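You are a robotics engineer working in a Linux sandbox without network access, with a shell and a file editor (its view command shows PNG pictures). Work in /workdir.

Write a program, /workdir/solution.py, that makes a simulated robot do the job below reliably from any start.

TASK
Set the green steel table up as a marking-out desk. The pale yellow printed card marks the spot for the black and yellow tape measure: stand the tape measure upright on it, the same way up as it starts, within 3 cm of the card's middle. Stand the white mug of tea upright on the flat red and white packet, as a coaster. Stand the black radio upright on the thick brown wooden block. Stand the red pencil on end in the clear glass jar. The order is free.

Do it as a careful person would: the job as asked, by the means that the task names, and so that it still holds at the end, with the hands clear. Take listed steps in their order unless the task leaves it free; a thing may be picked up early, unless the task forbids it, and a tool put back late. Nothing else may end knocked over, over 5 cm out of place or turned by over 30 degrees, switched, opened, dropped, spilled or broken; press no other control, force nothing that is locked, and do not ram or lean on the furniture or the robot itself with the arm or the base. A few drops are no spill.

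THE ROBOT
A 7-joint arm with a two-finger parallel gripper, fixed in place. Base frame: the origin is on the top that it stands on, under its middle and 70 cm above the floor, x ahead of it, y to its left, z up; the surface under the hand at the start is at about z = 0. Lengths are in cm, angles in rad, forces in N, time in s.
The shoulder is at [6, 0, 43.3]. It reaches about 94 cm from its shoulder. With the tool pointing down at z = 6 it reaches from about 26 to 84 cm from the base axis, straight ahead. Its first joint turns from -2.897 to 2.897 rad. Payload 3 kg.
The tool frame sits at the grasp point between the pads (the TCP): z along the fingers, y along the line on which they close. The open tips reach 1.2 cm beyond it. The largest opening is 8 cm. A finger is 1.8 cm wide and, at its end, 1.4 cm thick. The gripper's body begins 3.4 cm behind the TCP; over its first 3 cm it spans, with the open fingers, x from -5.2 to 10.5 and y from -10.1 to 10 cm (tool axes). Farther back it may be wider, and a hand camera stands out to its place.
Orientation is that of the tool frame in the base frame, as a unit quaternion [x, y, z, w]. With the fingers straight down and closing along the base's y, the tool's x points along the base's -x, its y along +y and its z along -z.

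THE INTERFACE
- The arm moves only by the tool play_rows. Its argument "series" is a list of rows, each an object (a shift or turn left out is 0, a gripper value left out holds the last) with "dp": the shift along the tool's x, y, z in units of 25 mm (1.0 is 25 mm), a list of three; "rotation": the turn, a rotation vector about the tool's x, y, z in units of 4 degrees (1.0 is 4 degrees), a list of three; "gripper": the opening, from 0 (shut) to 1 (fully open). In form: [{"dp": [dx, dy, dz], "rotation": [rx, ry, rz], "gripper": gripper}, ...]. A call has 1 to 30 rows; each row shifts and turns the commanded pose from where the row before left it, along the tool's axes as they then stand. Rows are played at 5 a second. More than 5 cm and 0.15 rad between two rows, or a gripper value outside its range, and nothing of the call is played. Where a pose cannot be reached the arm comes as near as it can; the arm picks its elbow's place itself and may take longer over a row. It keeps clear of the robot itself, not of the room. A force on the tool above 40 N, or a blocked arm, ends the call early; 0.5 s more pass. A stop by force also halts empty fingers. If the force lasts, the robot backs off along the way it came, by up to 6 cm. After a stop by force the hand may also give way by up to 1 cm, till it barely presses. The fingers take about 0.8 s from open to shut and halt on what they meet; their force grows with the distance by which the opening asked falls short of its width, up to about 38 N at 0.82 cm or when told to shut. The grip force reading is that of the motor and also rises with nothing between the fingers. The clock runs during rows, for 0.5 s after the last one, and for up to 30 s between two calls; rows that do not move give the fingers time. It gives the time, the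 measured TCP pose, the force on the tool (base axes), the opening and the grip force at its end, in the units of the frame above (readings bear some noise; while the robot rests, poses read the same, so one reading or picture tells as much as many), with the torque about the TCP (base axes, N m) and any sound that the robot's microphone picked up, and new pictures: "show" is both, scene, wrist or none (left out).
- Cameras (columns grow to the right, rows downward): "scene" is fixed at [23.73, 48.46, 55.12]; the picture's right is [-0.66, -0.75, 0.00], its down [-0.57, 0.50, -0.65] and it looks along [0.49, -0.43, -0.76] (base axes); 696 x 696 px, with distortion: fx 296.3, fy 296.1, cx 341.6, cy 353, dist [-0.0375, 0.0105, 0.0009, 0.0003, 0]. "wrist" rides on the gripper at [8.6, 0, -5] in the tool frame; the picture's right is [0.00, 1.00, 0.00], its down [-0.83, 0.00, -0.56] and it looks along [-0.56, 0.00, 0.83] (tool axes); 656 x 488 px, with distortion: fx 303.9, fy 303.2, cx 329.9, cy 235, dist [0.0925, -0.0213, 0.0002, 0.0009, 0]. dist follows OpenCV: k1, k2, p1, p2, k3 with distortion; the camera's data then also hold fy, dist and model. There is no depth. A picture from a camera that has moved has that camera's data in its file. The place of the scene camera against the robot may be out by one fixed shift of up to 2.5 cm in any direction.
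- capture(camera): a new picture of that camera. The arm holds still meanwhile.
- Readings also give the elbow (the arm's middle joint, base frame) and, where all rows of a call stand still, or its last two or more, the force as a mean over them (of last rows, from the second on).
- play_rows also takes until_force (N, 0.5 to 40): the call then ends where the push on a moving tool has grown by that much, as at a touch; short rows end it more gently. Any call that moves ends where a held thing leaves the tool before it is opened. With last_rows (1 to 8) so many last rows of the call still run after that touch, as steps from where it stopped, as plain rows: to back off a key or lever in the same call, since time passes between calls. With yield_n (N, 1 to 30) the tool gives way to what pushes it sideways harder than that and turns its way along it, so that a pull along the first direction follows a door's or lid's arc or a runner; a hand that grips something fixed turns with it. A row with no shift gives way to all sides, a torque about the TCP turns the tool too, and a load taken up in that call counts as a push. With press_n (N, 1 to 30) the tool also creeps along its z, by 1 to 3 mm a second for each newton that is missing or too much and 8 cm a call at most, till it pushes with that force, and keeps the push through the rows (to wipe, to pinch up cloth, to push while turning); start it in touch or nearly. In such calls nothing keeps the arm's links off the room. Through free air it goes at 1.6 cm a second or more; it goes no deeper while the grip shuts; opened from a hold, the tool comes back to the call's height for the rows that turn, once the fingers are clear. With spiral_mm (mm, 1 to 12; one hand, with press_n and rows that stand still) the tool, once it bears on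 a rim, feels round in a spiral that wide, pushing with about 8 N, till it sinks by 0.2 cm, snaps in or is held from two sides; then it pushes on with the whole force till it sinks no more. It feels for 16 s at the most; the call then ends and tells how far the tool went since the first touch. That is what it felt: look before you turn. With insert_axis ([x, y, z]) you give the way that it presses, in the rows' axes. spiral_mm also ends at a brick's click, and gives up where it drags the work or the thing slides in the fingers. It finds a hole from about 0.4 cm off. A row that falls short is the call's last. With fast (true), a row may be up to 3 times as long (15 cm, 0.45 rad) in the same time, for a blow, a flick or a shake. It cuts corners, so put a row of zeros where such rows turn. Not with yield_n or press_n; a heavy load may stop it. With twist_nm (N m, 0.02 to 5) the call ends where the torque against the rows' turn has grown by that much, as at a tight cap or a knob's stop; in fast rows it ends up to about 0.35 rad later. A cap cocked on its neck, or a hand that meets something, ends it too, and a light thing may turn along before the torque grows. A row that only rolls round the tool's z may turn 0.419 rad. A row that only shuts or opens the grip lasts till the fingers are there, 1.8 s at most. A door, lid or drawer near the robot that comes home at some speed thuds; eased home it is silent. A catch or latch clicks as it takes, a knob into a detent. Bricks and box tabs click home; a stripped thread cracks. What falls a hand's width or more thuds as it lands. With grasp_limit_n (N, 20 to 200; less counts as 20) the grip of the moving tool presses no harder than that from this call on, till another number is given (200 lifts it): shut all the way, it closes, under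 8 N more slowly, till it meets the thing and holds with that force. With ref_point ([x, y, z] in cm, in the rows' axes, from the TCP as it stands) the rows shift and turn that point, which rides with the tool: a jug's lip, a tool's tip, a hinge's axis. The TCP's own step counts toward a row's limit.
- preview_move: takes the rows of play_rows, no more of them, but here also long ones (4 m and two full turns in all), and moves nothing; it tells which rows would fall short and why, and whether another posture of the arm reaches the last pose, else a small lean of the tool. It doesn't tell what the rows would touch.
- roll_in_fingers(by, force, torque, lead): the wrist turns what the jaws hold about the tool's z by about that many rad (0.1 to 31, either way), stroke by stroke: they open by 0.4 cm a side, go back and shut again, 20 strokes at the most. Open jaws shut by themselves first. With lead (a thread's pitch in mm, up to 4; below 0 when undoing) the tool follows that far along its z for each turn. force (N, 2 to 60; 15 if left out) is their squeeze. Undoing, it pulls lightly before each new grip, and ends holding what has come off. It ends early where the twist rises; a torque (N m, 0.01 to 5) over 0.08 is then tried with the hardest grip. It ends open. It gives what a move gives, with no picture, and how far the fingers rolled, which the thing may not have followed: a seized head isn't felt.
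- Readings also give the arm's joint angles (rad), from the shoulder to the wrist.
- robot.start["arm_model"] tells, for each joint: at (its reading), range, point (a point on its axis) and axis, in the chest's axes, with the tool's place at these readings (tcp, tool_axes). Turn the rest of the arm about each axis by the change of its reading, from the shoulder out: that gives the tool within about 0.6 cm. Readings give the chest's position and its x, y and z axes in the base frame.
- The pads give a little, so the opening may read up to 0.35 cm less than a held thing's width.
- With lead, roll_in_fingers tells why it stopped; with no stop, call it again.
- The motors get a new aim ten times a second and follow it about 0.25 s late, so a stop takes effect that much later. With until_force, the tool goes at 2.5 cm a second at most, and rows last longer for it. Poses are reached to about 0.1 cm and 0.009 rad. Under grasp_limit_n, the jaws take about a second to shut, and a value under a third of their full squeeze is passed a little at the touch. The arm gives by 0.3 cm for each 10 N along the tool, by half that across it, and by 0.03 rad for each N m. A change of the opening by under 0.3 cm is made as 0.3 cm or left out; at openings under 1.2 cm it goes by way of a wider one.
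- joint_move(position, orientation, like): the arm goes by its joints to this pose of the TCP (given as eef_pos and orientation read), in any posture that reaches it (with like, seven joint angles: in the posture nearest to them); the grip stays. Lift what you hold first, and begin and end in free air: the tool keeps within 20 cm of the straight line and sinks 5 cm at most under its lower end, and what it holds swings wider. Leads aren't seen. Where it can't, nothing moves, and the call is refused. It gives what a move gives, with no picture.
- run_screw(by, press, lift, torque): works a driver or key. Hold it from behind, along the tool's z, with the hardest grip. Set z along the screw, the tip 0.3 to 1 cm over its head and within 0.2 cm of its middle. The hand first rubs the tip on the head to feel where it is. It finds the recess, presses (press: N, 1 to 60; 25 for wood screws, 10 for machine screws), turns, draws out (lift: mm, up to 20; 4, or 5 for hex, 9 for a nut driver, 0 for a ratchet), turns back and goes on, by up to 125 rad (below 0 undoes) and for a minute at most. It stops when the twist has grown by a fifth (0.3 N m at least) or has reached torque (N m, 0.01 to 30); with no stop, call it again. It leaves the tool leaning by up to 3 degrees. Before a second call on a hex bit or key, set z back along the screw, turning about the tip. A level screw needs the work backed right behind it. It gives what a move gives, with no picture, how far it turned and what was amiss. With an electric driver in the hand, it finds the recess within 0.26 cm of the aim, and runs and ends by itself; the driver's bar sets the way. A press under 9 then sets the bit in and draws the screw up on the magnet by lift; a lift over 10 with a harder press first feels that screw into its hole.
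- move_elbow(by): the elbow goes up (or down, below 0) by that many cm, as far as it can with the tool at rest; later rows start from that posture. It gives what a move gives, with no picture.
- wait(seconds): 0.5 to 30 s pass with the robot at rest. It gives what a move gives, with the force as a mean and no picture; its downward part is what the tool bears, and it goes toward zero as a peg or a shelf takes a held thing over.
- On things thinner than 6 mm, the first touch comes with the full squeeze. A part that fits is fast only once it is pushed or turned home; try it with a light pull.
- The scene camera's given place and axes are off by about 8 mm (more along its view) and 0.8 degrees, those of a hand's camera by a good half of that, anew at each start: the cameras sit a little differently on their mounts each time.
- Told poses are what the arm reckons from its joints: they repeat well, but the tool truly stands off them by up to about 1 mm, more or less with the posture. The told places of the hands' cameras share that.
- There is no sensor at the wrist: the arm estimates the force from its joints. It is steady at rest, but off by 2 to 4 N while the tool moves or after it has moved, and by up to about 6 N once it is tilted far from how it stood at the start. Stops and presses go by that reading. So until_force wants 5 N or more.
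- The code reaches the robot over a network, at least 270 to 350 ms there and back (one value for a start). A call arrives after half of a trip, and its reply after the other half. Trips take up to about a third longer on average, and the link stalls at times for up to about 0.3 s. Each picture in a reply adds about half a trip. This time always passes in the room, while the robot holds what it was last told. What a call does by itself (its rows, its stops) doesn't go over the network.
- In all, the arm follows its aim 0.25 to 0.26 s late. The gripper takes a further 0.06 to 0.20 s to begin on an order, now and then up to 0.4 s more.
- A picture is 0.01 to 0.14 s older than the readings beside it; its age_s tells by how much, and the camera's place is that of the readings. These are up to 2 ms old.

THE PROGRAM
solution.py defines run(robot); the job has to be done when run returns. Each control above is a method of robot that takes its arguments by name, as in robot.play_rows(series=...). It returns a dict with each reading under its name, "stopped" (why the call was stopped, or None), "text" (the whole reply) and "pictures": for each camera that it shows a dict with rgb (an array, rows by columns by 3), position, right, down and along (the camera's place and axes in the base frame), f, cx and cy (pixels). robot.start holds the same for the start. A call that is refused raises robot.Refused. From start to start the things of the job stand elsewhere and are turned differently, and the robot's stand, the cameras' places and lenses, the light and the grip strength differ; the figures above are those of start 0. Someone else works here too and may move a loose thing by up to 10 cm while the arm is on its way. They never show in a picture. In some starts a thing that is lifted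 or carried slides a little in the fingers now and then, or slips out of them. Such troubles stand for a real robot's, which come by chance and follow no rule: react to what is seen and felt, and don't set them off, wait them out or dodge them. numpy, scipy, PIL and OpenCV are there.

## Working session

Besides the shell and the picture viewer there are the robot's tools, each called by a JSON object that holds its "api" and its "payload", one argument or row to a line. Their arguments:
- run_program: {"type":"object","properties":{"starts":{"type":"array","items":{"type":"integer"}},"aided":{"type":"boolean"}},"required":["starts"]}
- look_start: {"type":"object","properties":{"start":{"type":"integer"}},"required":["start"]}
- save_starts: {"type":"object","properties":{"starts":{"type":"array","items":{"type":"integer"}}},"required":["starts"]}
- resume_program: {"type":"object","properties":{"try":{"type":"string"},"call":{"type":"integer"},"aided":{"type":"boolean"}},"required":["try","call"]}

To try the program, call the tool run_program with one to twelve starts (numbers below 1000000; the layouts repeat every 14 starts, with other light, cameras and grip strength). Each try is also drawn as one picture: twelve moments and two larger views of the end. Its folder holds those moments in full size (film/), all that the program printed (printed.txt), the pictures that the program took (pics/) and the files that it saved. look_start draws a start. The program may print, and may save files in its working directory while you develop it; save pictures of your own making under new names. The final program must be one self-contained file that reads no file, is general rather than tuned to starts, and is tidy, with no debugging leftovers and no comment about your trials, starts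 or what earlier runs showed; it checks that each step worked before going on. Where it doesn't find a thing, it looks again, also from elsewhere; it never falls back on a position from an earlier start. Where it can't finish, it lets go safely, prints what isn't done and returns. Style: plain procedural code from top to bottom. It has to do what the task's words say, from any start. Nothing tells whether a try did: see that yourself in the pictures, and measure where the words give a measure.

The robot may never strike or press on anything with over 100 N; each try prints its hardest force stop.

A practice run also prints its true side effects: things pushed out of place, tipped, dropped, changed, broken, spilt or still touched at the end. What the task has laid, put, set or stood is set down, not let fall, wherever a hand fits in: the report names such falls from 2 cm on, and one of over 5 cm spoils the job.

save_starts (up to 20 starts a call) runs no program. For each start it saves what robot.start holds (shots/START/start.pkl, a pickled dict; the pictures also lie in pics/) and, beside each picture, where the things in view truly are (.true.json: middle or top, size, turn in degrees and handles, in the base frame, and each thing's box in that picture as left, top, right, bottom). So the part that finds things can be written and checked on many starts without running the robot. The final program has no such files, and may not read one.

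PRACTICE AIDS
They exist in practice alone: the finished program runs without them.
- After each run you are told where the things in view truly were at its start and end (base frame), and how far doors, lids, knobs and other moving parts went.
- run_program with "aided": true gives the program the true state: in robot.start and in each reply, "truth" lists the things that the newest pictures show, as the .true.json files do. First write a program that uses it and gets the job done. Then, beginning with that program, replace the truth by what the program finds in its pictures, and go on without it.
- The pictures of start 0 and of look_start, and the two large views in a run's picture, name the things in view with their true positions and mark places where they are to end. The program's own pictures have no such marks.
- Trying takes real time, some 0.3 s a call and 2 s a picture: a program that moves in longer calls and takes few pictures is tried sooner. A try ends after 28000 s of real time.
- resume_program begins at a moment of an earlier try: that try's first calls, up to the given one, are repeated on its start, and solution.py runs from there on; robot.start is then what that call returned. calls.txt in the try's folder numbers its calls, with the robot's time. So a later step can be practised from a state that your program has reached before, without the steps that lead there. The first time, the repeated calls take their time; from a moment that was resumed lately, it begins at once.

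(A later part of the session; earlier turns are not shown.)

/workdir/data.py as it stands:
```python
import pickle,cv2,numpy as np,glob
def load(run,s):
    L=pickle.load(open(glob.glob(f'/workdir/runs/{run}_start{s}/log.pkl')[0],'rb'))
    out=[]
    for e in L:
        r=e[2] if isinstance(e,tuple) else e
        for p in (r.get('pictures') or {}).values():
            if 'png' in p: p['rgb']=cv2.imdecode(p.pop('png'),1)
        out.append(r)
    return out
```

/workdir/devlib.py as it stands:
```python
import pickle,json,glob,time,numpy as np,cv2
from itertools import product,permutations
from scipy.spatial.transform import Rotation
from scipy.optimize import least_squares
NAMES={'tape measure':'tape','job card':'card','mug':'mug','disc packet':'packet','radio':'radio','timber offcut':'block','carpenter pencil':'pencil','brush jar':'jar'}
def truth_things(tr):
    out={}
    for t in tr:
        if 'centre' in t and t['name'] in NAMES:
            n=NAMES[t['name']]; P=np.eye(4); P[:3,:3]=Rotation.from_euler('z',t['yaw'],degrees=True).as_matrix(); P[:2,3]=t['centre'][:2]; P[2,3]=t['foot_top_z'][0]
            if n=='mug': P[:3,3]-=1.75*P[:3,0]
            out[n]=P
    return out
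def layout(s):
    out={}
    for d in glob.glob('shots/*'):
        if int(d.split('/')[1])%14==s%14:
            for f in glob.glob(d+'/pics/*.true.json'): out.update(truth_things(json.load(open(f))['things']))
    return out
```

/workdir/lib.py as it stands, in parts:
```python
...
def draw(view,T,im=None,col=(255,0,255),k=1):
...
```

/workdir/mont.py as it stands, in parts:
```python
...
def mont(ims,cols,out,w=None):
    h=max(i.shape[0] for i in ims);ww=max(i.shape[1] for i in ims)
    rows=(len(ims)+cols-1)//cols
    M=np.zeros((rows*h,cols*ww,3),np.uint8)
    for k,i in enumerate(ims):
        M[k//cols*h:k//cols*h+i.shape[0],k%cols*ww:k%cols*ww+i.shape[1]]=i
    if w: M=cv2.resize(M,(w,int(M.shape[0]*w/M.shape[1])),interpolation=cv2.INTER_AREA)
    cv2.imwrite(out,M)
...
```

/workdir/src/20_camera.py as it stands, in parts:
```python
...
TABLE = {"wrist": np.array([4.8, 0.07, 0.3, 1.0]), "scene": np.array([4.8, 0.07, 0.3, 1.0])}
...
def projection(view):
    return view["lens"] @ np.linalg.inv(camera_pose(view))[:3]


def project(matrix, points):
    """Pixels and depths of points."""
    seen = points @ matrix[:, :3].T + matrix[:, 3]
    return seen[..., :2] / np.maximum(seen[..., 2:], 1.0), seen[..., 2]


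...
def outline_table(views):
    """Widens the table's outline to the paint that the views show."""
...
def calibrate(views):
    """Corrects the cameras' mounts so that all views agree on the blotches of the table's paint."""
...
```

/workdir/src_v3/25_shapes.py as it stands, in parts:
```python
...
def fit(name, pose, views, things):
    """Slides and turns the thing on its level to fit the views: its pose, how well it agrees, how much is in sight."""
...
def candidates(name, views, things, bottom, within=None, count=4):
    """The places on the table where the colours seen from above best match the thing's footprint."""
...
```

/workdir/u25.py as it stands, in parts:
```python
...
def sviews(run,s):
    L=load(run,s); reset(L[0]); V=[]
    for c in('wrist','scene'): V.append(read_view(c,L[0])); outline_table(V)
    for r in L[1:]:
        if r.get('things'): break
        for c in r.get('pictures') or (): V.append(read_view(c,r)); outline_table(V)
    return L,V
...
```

```bash
cd /workdir && cat src/27_track.py src/60_look.py; cat u25.py
```

```text
# ---------------------------------------------------------------------------
# Keeping track of things
# ---------------------------------------------------------------------------

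THINGS = {}
SURE = set()
FACING = {}
TIMBER = 2.8


def evidence(view, free, image, points):
    """An image's values at points of the room, and zero where they are out of sight."""
    pixels, depth = project(projection(view), points)
    return pixel_values(image, pixels) * pixel_values(free, pixels) * (depth > 2)


def settle(name, pose, views):
    """Notes a thing's place, the mug turned to where its handle is seen and the pencil with its bare tip at +x."""
    if name in ("mug", "pencil"):
        count = 120 if name == "mug" else 2
        turned = np.array([pose @ turn(z=2 * np.pi * k / count) for k in range(count)])
        score = 0.6 * FACING.get(name, np.zeros(count))
        for view in views:
            free = unhidden(view, name, THINGS, pose[2, 3])
            if name == "pencil":
                pale = np.clip(view["colour"] @ np.float32([1, 1, 0]) - 0.25, 0, 0.3) * (likeness(view, name) < -0.9)
                score += evidence(view, free, pale, apply(turned, lattice((5.6, 5.9, 6.2), (-0.15, 0.15), (0.4,)))).sum(1)
            else:
                paint(free, projection(view), apply(pose, BODY["mug"]), 0, 1)
                handle = apply(turned, np.vstack([MUG_HANDLE + (0, side, 0) for side in (-0.45, 0.45)]))
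                beyond = apply(turned, (MUG_HANDLE - (4, 0, 5.4)) * 1.6 + (4, 0, 5.4))
                seen = (evidence(view, free, likeness(view, name), handle).sum(1)
                        - evidence(view, free, np.maximum(likeness(view, name), 0), beyond).sum(1))
                score += sum(np.roll(seen, k) * (3 - abs(k)) for k in range(-2, 3))
        pose, FACING[name] = turned[np.argmax(score)], np.roll(score, -np.argmax(score))
    THINGS[name] = pose
    SURE.add(name)


def level_under(name, pose, things):
    """The height of what lies under the thing's middle."""
    spot = np.array([pose[0, 3], pose[1, 3], 1.0])
    return max([TOP[other] for other in ("block", "packet") if name in TARGET and other in things
                and solid_distance(spot, SOLIDS[other], things[other]) < 0], default=0.0)


def standing_pencil(views):
    """The pencil's pose if the views show it standing in the jar, else None."""
    feet, heads = (apply(THINGS["jar"], lattice(*[np.arange(-size, size + 0.1, 0.6)] * 2, (z,)))
                   for size, z in ((2.4, 0.4), (4.2, 11.2)))
    feet, heads = np.repeat(feet, len(heads), 0), np.tile(heads, (len(feet), 1))
    points = feet[:, None] + np.linspace(0.1, 0.95, 9)[:, None] * (heads - feet)[:, None]
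    score = sum(evidence(view, unhidden(view, "pencil", THINGS, 0.0), np.maximum(likeness(view, "pencil"), 0), points).mean(1)
                for view in views)
    best = np.argmax(score)
    if score[best] < 0.55:
        return None
    way = (heads[best] - feet[best]) / np.linalg.norm(heads[best] - feet[best])
    axis = np.cross((1, 0, 0), way)
    return shift(*feet[best] + 5.5 * way) @ turn(*axis / np.linalg.norm(axis) * np.arccos(way[0])) @ shift(z=-0.4)


def is_standing(name):
    return name == "pencil" and abs(THINGS[name][2, 0]) > 0.7


def locate(name, views, within=None, least=0.62):
    """Seeks the thing all over the table, or within that distance of its last place; true if it is found."""
    pose = standing_pencil(views) if name == "pencil" and "jar" in THINGS else None
    if pose is not None:
        THINGS[name] = pose
        SURE.update((name, "jar"))
        return True
    for level in (0.0, TOP["packet"], TOP["block"]) if name in TARGET else (0.0,):
        fits = [fit(name, pose, views, THINGS) for pose in candidates(name, views, THINGS, level, within)
                if level_under(name, pose, THINGS) == level]
        pose, agreed, sight = max(fits, key=lambda found: found[1] * min(found[2], 0.8), default=(None, 0, 0))
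        if agreed > max(least, 0.8 * (name == "pencil")) and sight > 0.55:
            if name not in THINGS or not near(pose, THINGS[name], 1.0, 0.2):
                FACING.pop(name, None)
            settle(name, pose, views)
            return True
    return False


def track(name, views, closely=True):
    """Checks the thing against new views, seeks it nearby if they disagree, and notes whether its place is sure."""
    if name == "jar" and in_place("pencil"):
        name = "pencil"
    if name not in THINGS or is_standing(name):
        if closely:
            SURE.discard(name)
            locate(name, views)
        return
    pose, agreed, sight = fit(name, THINGS[name], views, THINGS)
    if sight < (0.25 if closely else 0.6):
        return
    stays = near(pose, THINGS[name], 1.0, 0.2)
    if not closely and any(in_place(job) for job in TARGET if name in (job, TARGET[job])):
        # Stacked things blur into each other from afar: such a view only confirms them, or calls for a closer one.
        (SURE.add if stays and agreed > 0.52 else SURE.discard)(name)
        return
    if not (stays and agreed > (0.9 if closely else 0.7)) and locate(name, views, 18.0, max(0.62, agreed + (0.2 if name == "card" else 0.08))):
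        return
    if agreed > 0.52:
        SURE.add(name)
        if closely or not stays:
            settle(name, pose, views)
    elif agreed < 0.27 or closely and name != "jar":
        SURE.discard(name)


def moved(before, slack):
    """The things that are now seen farther than the slack from where they were."""
    return {name for name, pose in THINGS.items() if name not in before or not near(before[name], pose, slack, slack / 5)}


def in_place(name):
    """Whether the thing, where it was last seen, stands well on its target."""
    if name not in THINGS or TARGET[name] not in THINGS:
        return False
    local = np.linalg.inv(THINGS[TARGET[name]]) @ THINGS[name]
    if name == "pencil":
        return is_standing(name) and np.linalg.norm(local[:3, 3] - (0, 0, 5.7)) < 3.2
    if abs(local[2, 3] - TOP[TARGET[name]]) > 0.5:
        return False
    if name == "radio":
        return (np.abs(apply(local, lattice((-11, 11), (-3.3, 3.3), (0,)))[:, :2]) < (14, 7)).all()
    return np.linalg.norm(local[:2, 3]) < 2.2


def map_clutter(views):
    """Notes how far each cell of the map is from the loose timber that lies on the table."""
    pale, seen = 0.0, 1e-3
    for view in views:
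        free = unhidden(view, None, THINGS, -1.0)
        weight = from_above(view, free, TIMBER - 0.5, 2) * sharpness(view, 2) ** 2
        pale = pale + weight * from_above(view, (view["colour"][..., 0] > 0.24).astype(np.float32), TIMBER - 0.5, 2)
        seen = seen + weight
    timber = cv2.morphologyEx(((pale > 0.5 * seen) & (table_cells(-3) > 0)).astype(np.uint8), cv2.MORPH_OPEN, np.ones((7, 7)))
    TABLE["clutter"] = 2 * CELL * cv2.distanceTransform(1 - timber, cv2.DIST_L2, 5)


def clutter_distance(points):
    cells = np.clip(np.round((points[..., :2] - CORNER) / (2 * CELL)), 0, np.array(TABLE["clutter"].shape) - 1).astype(int)
    return np.hypot(TABLE["clutter"][cells[..., 0], cells[..., 1]], np.maximum(points[..., 2] - TIMBER, 0))
# ---------------------------------------------------------------------------
# Looking round
# ---------------------------------------------------------------------------

def take_views(robot, show="both"):
    play(robot, [NOW["aim"]], show=show)
    views = {camera: read_view(camera, NOW["reply"]) for camera in NOW["reply"].get("pictures") or ()}
    NOW["view"] = views.get("wrist", NOW.get("view"))
    return list(views.values())


def look(robot, focus, show="both", held=None):
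    """Takes pictures and follows all things in them, the one in focus closely; gives the views."""
    views = take_views(robot, show)
    for name in [name for name in THINGS if name not in (focus, held)]:
        track(name, views, closely=False)
    if focus:
        track(focus, views)
    return views


def sight_from(tool, name, things):
    """The share of the thing's outline that the hand camera would show with the tool at this pose."""
    last = NOW["view"]
    view = dict(last, pose=tool @ np.linalg.inv(last["tool"]) @ last["pose"])
    points, _ = outline(projection(view), apply(things[name], BODY[name]))
    free = unhidden(view, name, things, things[name][2, 3])
    return evidence(view, free, free, points[None]).sum() / 64 if len(points) else 0.0


def lookouts(name, place, count):
    """Poses high over the table from which the hand camera would see the thing at that place, from different sides."""
    poses = np.array([shift(*place[:2, 3]) @ turn(z=azimuth(place) + yaw) @ shift(-back) @ DOWN @ turn(y=0.2)
                      for yaw, back in product(degrees(-120, 120, 30), (3, 20))])
    poses = station(poses)
    joints, reached = inverse(poses)
    eyes = apply(poses, [(8.6, 0, -5)])[:, 0]
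    cost = (strain(joints) + np.linalg.norm(eyes - place[:3, 3], axis=1) / 15
            + 0.2 * np.abs(joints - NOW["reply"]["joint angles"]).max(1)
            - 5 * np.array([sight_from(pose, name, {**THINGS, name: place}) for pose in poses]))
    chosen = []
    for i in np.argsort(cost):
        if reached[i] and len(chosen) < count and all(np.linalg.norm(eyes[i] - eyes[k]) > 16 for k in chosen):
            chosen.append(i)
    return poses[chosen]


def on_table(point, margin):
    return cv2.pointPolygonTest(TABLE["outline"].astype(np.float32), [float(value) for value in point[:2]], True) > margin


def find(robot, name):
    """Makes sure where a thing is: looks at its last place from several sides, then all over the table."""
    last = THINGS.get(name, shift(55))
    spots = [shift(*spot) for spot in lattice(np.arange(5, 100, 27), np.arange(-81, 82, 27), (0,))
             if on_table(spot, -8) and 22 < radius(shift(*spot)) < 98]
    spots.sort(key=lambda spot: np.linalg.norm(spot[:2, 3] - last[:2, 3]))
    views = []
    for place, count in [(last, 3)] * (name in THINGS) + [(spot, 1) for spot in spots]:
        for pose in lookouts(name, place, count) if name not in SURE else ():
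            if name not in SURE and rise(robot) and jump(robot, pose):
                views = views[-3:] + look(robot, name, "wrist" if views else "both")
                if name not in SURE:
                    locate(name, views)
    return name in SURE


def survey(robot):
    """Sweeps the hand camera over the table, corrects the cameras' mounts, and finds the things and the clutter."""
    TABLE["outline"] = NOW["tool"][:2, 3] + ring(18, 0, 8)[:, :2]
    views = []
    for camera in ("wrist", "scene"):
        views.append(read_view(camera, robot.start))
        outline_table(views)
    NOW["view"] = views[0]
    go(robot, [raised(NOW["aim"], max(0.0, STATION_HEIGHT - NOW["aim"][2, 3]))], gap=8.0)
    bearings = [shift(*ARM["shoulder"][:2]) @ turn(z=angle) for angle in degrees(-72, 96, 24)]
    for count in range(len(bearings)):
        ahead = [k for k, bearing in enumerate(bearings) if any(on_table(point, -6) for point in apply(bearing, lattice((45, 60, 75), (0,), (0,))))]
        if not ahead:
            break
        side = 1 if count % 2 else -1
        pose = bearings.pop(ahead[0]) @ shift(42, 0, 48) @ turn(z=0.5 * side) @ DOWN @ turn(y=0.17 + 0.13 * side)
        if jump(robot, pose):
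            views += take_views(robot, "both" if count == 0 or len(ahead) == 1 else "wrist")
            outline_table(views)
    calibrate(views)
    outline_table(views)
    for name in BODY:
        locate(name, views)
    for name in BODY:
        find(robot, name)
    map_clutter(views)
from lib import *
def sviews(run,s):
    L=load(run,s); reset(L[0]); V=[]
    for c in('wrist','scene'): V.append(read_view(c,L[0])); outline_table(V)
    for r in L[1:]:
        if r.get('things'): break
        for c in r.get('pictures') or (): V.append(read_view(c,r)); outline_table(V)
    return L,V
def errs(V,s):
    T=layout(s%14); e=[]
    for n in T:
        P,q,si=fit(n,T[n],V,T)
        if si>.5: e.append((P-T[n])[:2,3])
    d=np.linalg.norm(e,axis=1); return 'med %.2f max %.2f'%(np.median(d),d.max())
def mt(): return (MOUNT*np.repeat([1,57.3,1,57.3,1000],(3,3,3,3,2))).round(2)
if __name__=='__main__':
  L,V=sviews('012',116); print(len(V))
  print(errs(V,116))
  for k in range(3):
    F=[blotches(v) for v in V]
    for i,j in combinations(range(len(V)),2):
        m=match_blotches(F[i],F[j],18 if k==0 else 8)
        if len(m): d=m[:,1]-m[:,0]; print('   ',i,j,V[i]['camera'][0],V[j]['camera'][0],len(m),np.median(d,0),d.std(0))
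    calibrate(V); print(mt(),errs(V,116))
  mont([show(v) for v in V],4,'v/a.png')
```

```bash
cd /workdir && cat lib.py u7.py u29.py rep.py; head -40 runs/014_start136/dev.txt | cut -c1-300; ls runs/014_start136 runs/014_start136/pics | head -60
```

```text
# loads the parts into one namespace (dev)
import time,pickle,os,sys,glob,json
from data import load
from devlib import truth_things,layout,NAMES
from mont import mont
for _f in sorted(glob.glob('/workdir/src/[0-8]*.py')): exec(compile(open(_f).read(),_f,'exec'))
def reset(start):
    load_arm(start); TABLE['outline']=np.array(start['eef_pos'][:2])+ring(18,0,8)[:,:2]
    MOUNT[:]=0; TABLE.update(wrist=np.array([4.8,.07,.3,1.]),scene=np.array([4.8,.07,.3,1.]))
def show(view,table=(4.8,.0,.25)):
    c=view['colour']+np.float32(table)
    M=np.linalg.inv(np.float32([[1 / 3, 1, 0.5], [1 / 3, -1, 0.5], [1 / 3, 0, -1]]))
    return np.ascontiguousarray(np.clip(np.exp(c@M)-8,0,255).astype(np.uint8)[...,::-1])
RUNS=(1,2,3,5,6,7,8,9,10,11,12,13)

def survey_views(L):
    R=[r for r in L if r.get('pictures')]; V=[]
    for k,r in enumerate(R[:5]):
        for cam in ('wrist','scene') if k in (0,1,4) else ('wrist',):
            V.append(read_view(cam,r)); outline_table(V)
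    return R,V
np.set_printoptions(suppress=True,linewidth=220,precision=2)
def dataset(s):
    D=pickle.load(open(f'/workdir/ds/{s}.pkl','rb')); MOUNT[:12]=D[0]['mount']; TABLE['outline']=D[-1]['outline']
    for d in D: d['view']['colour']=d['view']['colour'].astype(np.float32)
    return D
def draw(view,T,im=None,col=(255,0,255),k=1):
    im=show(view) if im is None else im
    P=projection(view)
    if k!=1: im=cv2.resize(im,None,fx=k,fy=k,interpolation=cv2.INTER_CUBIC)
    for n,pose in T.items():
        for pts in [BODY[n]]+([PARTS[n]] if n in PARTS else []):
            px,d=project(P,apply(pose,pts))
            if (d>1).all(): cv2.polylines(im,[cv2.convexHull(np.round(((px+.5)*k-.5)*8).astype(np.int32))],True,col,1,cv2.LINE_AA,3)
    return im
def err(n,P,Q):
    per={'packet':90,'mug':360,'jar':1e-6}.get(n,180); a=np.degrees(heading(P)-heading(Q))
    return np.linalg.norm((P-Q)[:2,3]),abs((a+per/2)%per-per/2)
from lib import *
def views_of(run,s):
    L=load(run,s); reset(L[0]); M,T,TH=pickle.load(open(f'runs/{run}_start{s}/state.pkl','rb')); MOUNT[:]=np.r_[M['wrist'],M['scene'],0,0] if isinstance(M,dict) else M; TABLE.update(T)
    return L,TH
def crop(v,n,P,label,size=110,things={}):
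    px,dep=project(projection(v),apply(P,np.vstack([BODY[n],PARTS.get(n,BODY[n])])))
    c=(px.max(0)+px.min(0))/2; h=max(np.ptp(px,axis=0).max()*.75,25); px=px[:len(BODY[n])]
    if dep.min()<2 or not(0<c[0]<v['free'].shape[1] and 0<c[1]<v['free'].shape[0]): return None
    A=np.float32([[size/h,0,size-c[0]*size/h],[0,size/h,size-c[1]*size/h]])
    a=cv2.warpAffine(show(v)//np.where(v['free']>0,1,2).astype(np.uint8)[...,None],A,(2*size,2*size),flags=cv2.INTER_CUBIC)
    b=cv2.cvtColor(cv2.warpAffine(((likeness(v,n)+1)*127).astype(np.uint8),A,(2*size,2*size)),cv2.COLOR_GRAY2BGR)
    cv2.polylines(b,[cv2.convexHull((px@A[:,:2].T+A[:,2]).astype(np.int32))],True,(255,0,255))
    cv2.putText(b,label,(3,14),0,.5,(0,255,0)); return np.vstack([a,b])
if __name__=='__main__':
  o=[]
  for s,J in ((3,shift(55.6,35.3)),(5,shift(38.5,54.9))):
    L,TH=views_of('007',s); oo=[]
    for r in L:
        for cam in r.get('pictures') or ():
            v=read_view(cam,r); T=r.get('things') or {}; P,q,sight=fit('jar',J,[v],T)
            if sight>.5 and q<.55: oo.append(crop(v,'jar',J,'%d #%d %s q%.2f'%(s,r.get('n',0),cam[0],q)))
    oo=[x for x in oo if x is not None]; print(s,len(oo)); o+=oo[::max(1,len(oo)//8)][:8]
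  mont(o,8,'v/a.png')
from u25 import *
import re
runs=[re.search(r'(\d+)_start(\d+)',f).groups() for f in sorted(glob.glob('runs/01[12]_start*/dev.txt')+glob.glob('runs/007_start*/dev.txt'))]
for run,s in runs[int(sys.argv[1])::2]:
    s=int(s); L,V=sviews(run,s); M=pickle.load(open(f'runs/{run}_start{s}/state.pkl','rb'))[0]
    MOUNT[:]=np.r_[M['wrist'],M['scene'],0,0]; a=errs(V,s); MOUNT[:]=0; calibrate(V); print(s,a,'->',errs(V,s),mt(),flush=True)
# compact report of dev.txt for a run
import sys,glob,re
for f in sorted(glob.glob(f'/workdir/runs/{sys.argv[1]}_start*/dev.txt'),key=lambda f:int(re.search(r'start(\d+)',f)[1])):
    if len(sys.argv)>2 and re.search(r'start(\d+)',f)[1] not in sys.argv[2:]: continue
    out=[]; surveyed=False
    for l in open(f):
        l=l.rstrip()
        if l.startswith('PLAN'): surveyed=True
        if l.startswith('   #'):
            if 'REFUSED' in l or 'preview' in l or ('stopped' in l and 'changed by as much' not in l) or 'short' in l: out.append('['+re.sub(r' q \[.*?\]','',l.strip())[:190]+']')
        elif l.startswith('PLAN'): out.append(' '.join(l.split()[1:3]) if 'NONE' not in l else l)
        elif l.startswith('JOB'): out.append('OK' if 'True' in l else 'FAIL'); out.append('|')
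        elif l.startswith('PICK'): out+=['nopick'] if 'False' in l else []
        elif l.startswith('CARRY'): out.append(('dz' if 'True' in l else 'NOCARRY dz')+l.split()[-1])
        elif l.startswith('  track'):
            if 'UNSURE' in l or 'side' in l: out.append('{'+l.strip()+'}')
        elif l.startswith('  LOCATE'):
            if 'False' in l: out.append('{'+l.strip()+'}')
        elif not l.startswith('MOUNT'): out.append(l)
    print(re.search(r'start(\d+)',f)[1],':',' '.join(out))
   #1 play_ 2  t1 [55.79, 0.18, 40.0] F [-1.1, 1.8, -0.4] gap 8.01 q [0.0, -0.1, -0.0, 2.3, 0.0, 1.0, 0.0]
   #2 joint 0  t4 [18.93, -39.93, 48.01] F [-1.0, -0.8, -1.5] gap 8.01 q [-1.2, -0.4, -0.0, 2.4, 0.0, 1.2, 0.5]
   #3 play_ 1 both t5 [18.98, -39.94, 47.98] F [-1.1, -0.9, -1.4] gap 8.01 q [-1.2, -0.4, -0.0, 2.4, 0.0, 1.2, 0.5]
   #4 joint 0  t8 [34.19, -31.21, 47.94] F [0.3, 0.7, 1.1] gap 8.01 q [-0.8, -0.2, -0.0, 2.2, -0.1, 1.5, -0.4]
   #5 play_ 1 wrist t9 [34.17, -31.23, 47.95] F [0.2, 0.6, 1.1] gap 8.01 q [-0.8, -0.2, -0.0, 2.2, -0.1, 1.5, -0.4]
   #6 joint 0  t11 [44.36, -17.08, 47.99] F [-1.6, -0.4, -0.3] gap 8.01 q [-0.4, -0.4, -0.0, 2.4, 0.0, 1.2, 0.5]
   #7 play_ 1 wrist t12 [44.36, -17.08, 47.98] F [-1.5, -0.3, -0.1] gap 8.01 q [-0.4, -0.4, -0.0, 2.4, 0.0, 1.2, 0.5]
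   #8 joint 0  t15 [47.96, 0.01, 47.96] F [0.6, 0.4, -1.9] gap 8.01 q [0.1, -0.3, 0.0, 2.2, -0.1, 1.5, -0.4]
   #9 play_ 1 wrist t16 [47.97, -0.01, 47.97] F [0.6, 0.7, -1.6] gap 8.01 q [0.1, -0.3, 0.0, 2.2, -0.1, 1.5, -0.4]
   #10 joint 0  t18 [44.35, 17.13, 48.04] F [-2.3, -0.9, -1.4] gap 8.01 q [0.4, -0.4, -0.0, 2.4, 0.0, 1.2, 0.5]
   #11 play_ 1 both t19 [44.36, 17.11, 48.03] F [-2.1, -1.2, -1.2] gap 8.01 q [0.4, -0.4, -0.0, 2.4, 0.0, 1.2, 0.5]
MOUNT 9 [0.53, -0.65, -0.8, -0.07, 0.25, -0.43, 1.28, 0.3, 0.71, 0.52, 1.18, -0.08, -0.24, -0.72]
  LOCATE radio False 
  LOCATE block False 
  LOCATE packet True (70.4 -31.1 0.0 y51)
  LOCATE mug True (72.2 -48.0 0.0 y-144)
  LOCATE tape True (48.1 -31.5 0.0 y0)
  LOCATE card True (52.6 -60.3 0.0 y114)
  LOCATE pencil True (51.7 -21.5 0.0 y73)
  LOCATE jar True (66.7 -14.2 0.0 y0)
   #12 joint 0  t26 [56.44, 1.48, 39.96] F [-1.7, 1.8, -1.6] gap 8.01 q [0.1, 0.0, -0.1, 2.1, 0.1, 1.2, 0.5]
   #13 play_ 1 both t27 [56.44, 1.49, 39.95] F [-1.8, 2.3, -1.4] gap 8.01 q [0.1, 0.0, -0.1, 2.1, 0.1, 1.2, 0.5]
  LOCATE radio False 
  LOCATE radio False 
   #14 joint 0  t31 [57.37, -24.4, 40.0] F [-0.6, 1.9, -2.0] gap 8.01 q [-0.4, 0.2, -0.0, 1.9, 0.1, 1.2, 0.5]
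   #15 play_ 1 wrist t33 [57.35, -24.51, 40.0] F [-0.4, 1.8, -1.6] gap 8.01 q [-0.5, 0.2, -0.0, 1.9, 0.1, 1.3, 0.5]
  LOCATE radio False 
  LOCATE radio False 
   #16 joint 0  t36 [71.95, 2.3, 39.97] F [-1.2, 0.2, -1.1] gap 8.01 q [-0.0, 0.4, 0.0, 1.5, 0.2, 1.3, 1.0]
   #17 play_ 1 wrist t36 [71.99, 2.19, 39.98] F [-1.9, 0.8, -0.4] gap 8.01 q [-0.0, 0.4, 0.0, 1.5, 0.2, 1.3, 1.0]
  LOCATE radio False 
  LOCATE radio False 
   #18 joint 0  t40 [36.33, -29.01, 39.99] F [-0.9, 0.4, -1.7] gap 8.01 q [-0.8, -0.2, -0.0, 2.4, 0.1, 1.2, 0.5]
   #19 play_ 1 wrist t41 [36.38, -29.0, 39.99] F [-1.2, 0.1, -1.6] gap 8.01 q [-0.8, -0.2, -0.0, 2.4, 0.1, 1.2, 0.5]
  LOCATE radio False 
  LOCATE radio False 
   #20 joint 0  t45 [64.79, -30.1, 39.95] F [-0.8, 0.5, -1.4] gap 8.01 q [-0.4, 0.5, -0.0, 1.5, -0.1, 1.4, -0.6]
   #21 play_ 1 wrist t46 [64.74, -30.11, 39.98] F [-0.8, 0.6, -1.0] gap 8.01 q [-0.4, 0.5, -0.0, 1.5, -0.1, 1.4, -0.6]
  LOCATE radio False 
  LOCATE radio False 
runs/014_start136:
calls.txt
dev.txt
film
film.png
log.pkl
pics
printed.txt
solution.py
state.pkl

runs/014_start136/pics:
000_scene.json
000_scene.png
000_wrist.json
000_wrist.png
003_scene.json
003_scene.png
003_wrist.json
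003_wrist.png
005_wrist.json
005_wrist.png
008_wrist.json
008_wrist.png
010_wrist.json
010_wrist.png
013_scene.json
013_scene.png
013_wrist.json
013_wrist.png
016_scene.json
016_scene.png
016_wrist.json
016_wrist.png
018_wrist.json
018_wrist.png
021_wrist.json
021_wrist.png
024_wrist.json
024_wrist.png
026_wrist.json
026_wrist.png
029_wrist.json
029_wrist.png
032_wrist.json
032_wrist.png
034_wrist.json
034_wrist.png
037_wrist.json
037_wrist.png
040_wrist.json
040_wrist.png
042_wrist.json
042_wrist.png
045_wrist.json
045_wrist.png
048_wrist.json
048_wrist.png
051_scene.json
051_scene.png
```

```bash
cd /workdir && cat src/70_job.py; cat src/dev_log.py
```

```text
# ---------------------------------------------------------------------------
# The jobs
# ---------------------------------------------------------------------------

HELD_GAP = {"mug": (0.25, 1.9), "tape": (2.6, 3.7), "pencil": (0.6, 1.6), "radio": (0.6, 1.6)}
MOST_TRIES = 12
BALKED = []


def whole_way(plan):
    """Poses from over the thing to its goal, few enough for one preview."""
    low = swing(plan, np.linspace(0, plan["step"], 9), plan["low"]) if plan["step"] else []
    high = swing(plan, np.linspace(plan["step"], 1, 9), plan["lift"])
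    return [*way_out(plan["start"])[-2::-1], *low, *high, plan["place"]]


def choose_plan(robot, plans):
    """Takes the hand to the station of the best plan that the robot can follow, and gives that plan."""
    for _ in range(6):
        plans = [plan for plan in plans if not any(near(plan["start"], pose, 0.5, 0.05) for pose in BALKED)]
        if not plans or not rise(robot):
            break
        if jump(robot, way_out(plans[0]["start"])[-1]):
            for plan in [plan for plan in plans if plan["grasp"] is plans[0]["grasp"]][:3]:
                if in_reach(robot, whole_way(plan)):
                    return plan
        BALKED.append(plans[0]["start"])
    return None


def is_pinched(name):
    return NOW["reply"]["finger_gap"] > HELD_GAP[name][0]


def is_pressed(plan):
    return plan["name"] == "pencil" and not plan["lift"]


def pick_up(robot, plan, slack):
    """Comes down on the thing, watching whether it stays where it was, and grips it; true if it is in the fingers."""
    name, before = plan["name"], dict(THINGS)
    arrived = go(robot, way_out(plan["start"])[3:1:-1], gap=0.0 if is_pressed(plan) else OPENING[name])
    for corner in (1, 0, None):
        if not arrived:
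            BALKED.append(plan["start"])
            return False
        look(robot, name)
        if name not in SURE or name in moved(before, 1.2) or moved(before, slack):
            return False
        if corner is not None:
            pose = way_out(THINGS[name] @ plan["grasp"])[corner]
            arrived = go(robot, [raised(pose, 0.8 * is_pressed(plan))], 6, until_force=12)
    if is_pressed(plan):
        return go(robot, [THINGS[name] @ plan["grasp"]], 0.6)
    NOW["unladen"] = NOW["reply"]["contact_force"][2]
    if set_gap(robot, 0.0) < HELD_GAP[name][1] and (is_pinched(name) or name == "radio"):
        return True
    set_gap(robot, OPENING[name])
    SURE.discard(name)
    return False


def still_held(robot, plan):
    """Whether the thing is still in the hand; shut fingers may bear the radio, which weight or sight then shows."""
    name = plan["name"]
    pose = NOW["tool"] @ np.linalg.inv(plan["grasp"])
    held = is_pinched(name) or is_pressed(plan) or name == "radio" and (
        NOW["unladen"] - NOW["reply"]["contact_force"][2] > 6 or fit(name, pose, take_views(robot, "wrist"), {})[1] > 0.5)
    if held:
        THINGS[name] = pose
    return held


def is_there(target, slack):
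    return target in (None, "card", *SURE) or slack > 2


def carry_along(robot, plan, begin, end, height, slack):
    """Takes the held thing along a part of its way; true if it is still in the hand and nothing else has moved."""
    before = dict(THINGS)
    pieces = eased(lambda shares: swing(plan, begin + shares * (end - begin), height), 12 if height else 4)
    if not (go(robot, swing(plan, np.array([begin]), height), 6) and still_held(robot, plan)
            and travel(robot, pieces) and still_held(robot, plan)):
        return False
    look(robot, plan["target"], held=plan["name"])
    return not moved(before, slack) - {plan["name"]} and is_there(plan["target"], slack)


def has_slid(robot, plan):
    """Dips the thing toward the table, which it meets only if it has slid in the fingers; it is then to be set down."""
    if not (is_pinched(plan["name"]) and feel_down(robot, LOW - 0.7, 7)):
        return False
    pose = NOW["tool"] @ np.linalg.inv(plan["grasp"])
    pose = raised(pose, plan["low"] - LOW - apply(pose, SURFACE[plan["name"]])[:, 2].min())
    plan.update(grasp=np.linalg.inv(pose) @ NOW["tool"], target=None)
    return True


def carry(robot, plan, slack):
    """Takes the held thing to its goal, checking the grip and the target on the way; true once it rests there."""
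    name, target, before = plan["name"], plan["target"], dict(THINGS)
    plan["start"] = NOW["aim"]
    in_sight = [share for share, pose in zip(SHARES, swing(plan, SHARES, plan["low"])) if target and share <= plan["step"]
                and sight_from(pose, target, {**THINGS, name: pose @ np.linalg.inv(plan["grasp"])}) > 0.5]
    halts = sorted({0.0, *in_sight[-1:], plan["step"]})
    if not all(carry_along(robot, plan, begin, end, plan["low"], slack) for begin, end in zip(halts, halts[1:])):
        return False
    if not plan["lift"]:
        return True
    if target and plan["step"] and has_slid(robot, plan) or not carry_along(robot, plan, plan["step"], 1, plan["lift"], slack):
        return False
    offset = shift(*(THINGS[target] - before[target])[:3, 3]) if target else np.eye(4)
    place, over = offset @ plan["place"], offset @ NOW["aim"]
    if not go(robot, [over, raised(place, min(2.2, over[2, 3] - place[2, 3]))], 8, until_force=8):
        return False
    if not (feel_down(robot, NOW["aim"][2, 3] - place[2, 3] + 1.3, 7) and (name == "radio" or is_pinched(name))):
        SURE.discard(target)
        return False
    THINGS[name] = NOW["tool"] @ np.linalg.inv(plan["grasp"])
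    look(robot, target, held=name)
    return target not in moved(before, 1.5) and is_there(target, slack)


def let_go(robot, name):
    """Opens the fingers round a thing that rests on something and draws back, anew and a little aside if they catch."""
    if name == "radio":
        # Pads that still bear some of its weight would drag its bar along.
        feel_down(robot, 1.2, 11)
    rest = NOW["aim"]
    set_gap(robot, OPENING[name])
    for aside in (1.0, -1.0, 1.8, -1.8, 0.0):
        if go(robot, way_out(NOW["aim"])[1:2], 6, until_force=7):
            return
        feel_down(robot, NOW["aim"][2, 3] - rest[2, 3] + 0.4, 15)
        go(robot, [shift(*aside * rest[:2, 1], NOW["aim"][2, 3] - rest[2, 3]) @ rest], 3, until_force=15)


def plan_anew(plan, origin, onward):
    """A new way for the thing in the hand: on to its target if that is safe, else down onto a clear spot."""
    name, target = plan["name"], plan["target"]
    here = [dict(plan, start=NOW["aim"], joints=np.array(NOW["reply"]["joint angles"]), cost=0.0)]
    plans = plan_carry(here, THINGS, target) if onward and target in SURE else []
    plans = plans or plan_carry(here, THINGS, None, [(origin, 4.0), *free_spots(name, THINGS, (0.0,))], not plan["lift"])
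    return plans[0] if plans else None


def do_job(robot, name, tries):
    """One try at a job: it ends with an empty hand, and with a look at where the thing now is."""
    target = TARGET[name]
    if not (find(robot, target) and find(robot, name)) or in_place(name):
        return
    plan = choose_plan(robot, plan_job(name, THINGS)) or choose_plan(robot, plan_detour(name, THINGS))
    slack = 1.2 if tries < 5 else 3.0
    if plan is None:
        SURE.discard(name)
    if plan is None or not pick_up(robot, plan, slack):
        return
    origin, rests = THINGS[name], carry(robot, plan, slack)
    for again in range(4):
        new = not rests and still_held(robot, plan) and plan_anew(plan, origin, again < 2)
        if not new:
            break
        plan, rests = new, carry(robot, new, slack)
    if rests or name == "radio" or not plan["lift"] or still_held(robot, plan):
        while not rests and NOW["aim"][2, 3] > plan["grasp"][2, 3]:
            rests = feel_down(robot, 4.5, 7)
        let_go(robot, name)
        THINGS[name] = plan["goal"]
    else:
        THINGS[name] = grounded(NOW["tool"] @ np.linalg.inv(plan["grasp"]))
    FACING.pop(name, None)
    SURE.clear()
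    if find(robot, name) and name == "tape":
        SURE.discard(target)
        find(robot, target)


def run(robot):
    load_arm(robot.start)
    take_note(robot.start, tool_pose(robot.start))
    survey(robot)
    tries = dict.fromkeys(TARGET, 0)
    while True:
        todo = tuple(name for name in TARGET if name in THINGS and TARGET[name] in THINGS and tries[name] < MOST_TRIES)
        if all(in_place(name) for name in todo):
            todo = tuple(name for name in todo if find(robot, TARGET[name]) and find(robot, name))
        todo = tuple(name for name in todo if not in_place(name))
        if not todo:
            break
        name = min(plan_order(todo, THINGS, {})[1], key=lambda name: tries[name] // 6)
        tries[name] += 1
        do_job(robot, name, tries[name])
    rise(robot)
    for name, target in TARGET.items():
        if not (name in SURE and in_place(name)):
            print(f"Not done: the {name} is not seen standing in its place at the {target}.")
import pickle as _pk, time as _time, builtins as _b, traceback as _tb
_out=open('dev.txt','w')
def dprint(*a):
    _b.print(*a,file=_out,flush=True)
class _Log:
    def __init__(s, robot):
        s.r=robot; s.Refused=robot.Refused; s.start=robot.start; s.log=[('start',{},dict(robot.start))]; s.n=0
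    def __getattr__(s,name):
        def call(**kw):
            s.n+=1
            try: r=getattr(s.r,name)(**kw)
            except s.Refused as e:
                dprint('   #%d'%s.n,name,'REFUSED',str(e)[:200]); raise
            c=dict(r)
            if c.get('pictures'): c['pictures']={k:dict({a:b for a,b in p.items() if a!='rgb'},png=cv2.imencode('.png',p['rgb'])[1]) for k,p in c['pictures'].items()}
            c['things']=dict(THINGS); c['n']=s.n
            s.log.append((name,kw,c))
            if 'eef_pos' in r:
                extra=[l for l in r['text'].split('\n') if l.split(':')[0] not in('t','eef_pos','orientation','contact_force','torque','finger_gap','grip_force','joint angles','elbow','chest position','chest axes','mean force',"joints allow a turn about the tool's z of")]
                dprint('   #%d'%s.n,name[:5],len(kw.get('series',[])),kw.get('show',''),'t%.0f'%r['t'],r['eef_pos'],'F',r['contact_force'],'gap',r['finger_gap'],'q',np.round(r['joint angles'],1).tolist(),*( [r['stopped'].split('; the comm')[0]] if r['stopped'] else []),*[e[:160] for e in extra if not r['stopped'] or r['stopped'] not in e])
            elif name=='preview_move' and 'every row' not in r['text']: dprint('   #%d'%s.n,name,r['text'][:300])
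            return r
        return call
def _p(P): return '(%.1f %.1f %.1f y%.0f)'%(*P[:3,3],np.degrees(heading(P)))
def _trace(fname,fmt):
    f=globals()[fname]
    def g(*a,**k):
        r=f(*a,**k); t=fmt(r,*a,**k)
        if t: dprint(t)
        return r
    globals()[fname]=g
_track=track
def track(name,views,closely=True):
    old=THINGS.get(name); was=name in SURE
    f=fit(name,old,views,THINGS)[1:] if old is not None and not is_standing(name) else (0,0)
    _track(name,views,closely)
    if name in THINGS and (closely or was and name not in SURE or old is not THINGS[name]): dprint('  track%s %s %s q%.2f s%.2f %s'%('' if closely else '(side)',name,'sure' if name in SURE else 'UNSURE',*f,_p(THINGS[name])))
_trace('locate',lambda r,name,*a: '  LOCATE %s %s %s'%(name,r,_p(THINGS[name]) if r else '') if r or len(a)<2 else None)
_trace('choose_plan',lambda p,*a: 'PLAN '+('NONE of %d'%len(a[1]) if p is None else '%s->%s c%.1f g%s ax%s lift%.0f place%s'%(p['name'],p['target'],p['cost'],p['grasp'][:3,3].round(1),p['grasp'][:3,2].round(2),p['lift'],_p(p['place']))))
_trace('pick_up',lambda r,robot,p,s: 'PICK %s %s'%(p['name'],r))
_trace('carry',lambda r,robot,p,t: 'CARRY %s->%s %s dz %.2f'%(p['name'],p['target'],r,NOW['tool'][2,3]-p['place'][2,3]))
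_trace('has_slid',lambda r,*a: 'SLID' if r else None)
_trace('plan_anew',lambda p,*a: 'ANEW '+('none' if not p else '%s len%.0f'%(p['target'],p['length'])))
_trace('still_held',lambda r,robot,p: None if r else 'LOST '+p['name'])
_trace('calibrate',lambda r,v: 'MOUNT %d %s'%(len(v),(MOUNT*np.repeat([1,57.3,1,57.3,1000],(3,3,3,3,2))).round(2).tolist()))
_trace('do_job',lambda r,robot,name,tries: 'JOB %s try %d in_place %s cpu %.0f'%(name,tries,in_place(name),_time.process_time()))
_run=run
def run(robot):
    L=_Log(robot)
    try: _run(L)
    except Exception: dprint(_tb.format_exc()); raise
    finally: _pk.dump(L.log,open('log.pkl','wb')); _pk.dump((MOUNT,TABLE,THINGS),open('state.pkl','wb'))
```

```bash
cd /workdir && cat > u40.py <<'E'
from u25 import *
from u7 import crop
L,V=sviews('014',136); calibrate(V); outline_table(V)
print(TABLE['wrist'],TABLE['scene'],TABLE['outline'])
T=layout(10); print({n:_ for n,_ in ((n,T[n][:3,3]) for n in T)})
for n in ('radio','block'):
    print(n,[ (np.round(fit(n,T[n],[v],T)[1:],2)) for v in V], fit(n,T[n],V,T)[1:], fit(n,T[n],V,{})[1:])
    print([p[:3,3] for p in candidates(n,V,{},0.0)])
ims=[draw(v,T) for v in V]
for im,v in zip(ims,V):
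    px,d=project(projection(v),np.pad(TABLE['outline'],((0,0),(0,1)))); 
    if (d>1).all(): cv2.polylines(im,[px.astype(np.int32)],True,(0,255,255))
mont(ims,3,'v/a.png')
E
OMP_NUM_THREADS=1 python u40.py
```

```text
[   4.78    0.02    0.27 8064.94] [   5.      0.02    0.24 7110.47] [[ 95.  -8.]
 [ 63.  -6.]
 [ 58.  -6.]
 [ 41.  -9.]
 [  5. -23.]
 [-20. -39.]
 [-20. -78.]
 [ 46. -79.]
 [ 60. -79.]
 [ 95. -78.]]
{'tape': array([ 48.1, -31.5,   0. ]), 'card': array([ 52.7, -60.4,   0. ]), 'mug': array([ 72.12, -48.07,   0.  ]), 'packet': array([ 70.4, -31.1,   0. ]), 'radio': array([43.5,  0.2,  0. ]), 'block': array([77.5,  0. ,  0. ]), 'pencil': array([ 51.7, -21.5,   0. ]), 'jar': array([ 66.7, -14.3,   0. ])}
radio [array([0.96, 0.44]), array([0.9, 1. ]), array([0.9, 1. ]), array([0., 0.]), array([0.85, 0.89]), array([0.72, 0.42]), array([0.96, 1.  ]), array([0.9, 1. ]), array([0.96, 0.77])] (np.float64(0.9192127201761724), 6.578125) (np.float64(0.9225620423758742), 6.828125)
[array([51., -4.,  0.]), array([55. , -3.5,  0. ])]
block [array([0.99, 1.  ]), array([1.  , 0.89]), array([1.  , 0.89]), array([0., 0.]), array([1.  , 0.47]), array([1.  , 0.92]), array([1.  , 0.83]), array([1.  , 0.89]), array([1.  , 0.92])] (np.float64(0.9963828289329274), 6.75) (np.float64(0.9673451475178166), 7.40625)
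[array([77., -4.,  0.]), array([81.5, -4. ,  0. ]), array([73. , -3.5,  0. ]), array([85., -6.,  0.])]
```

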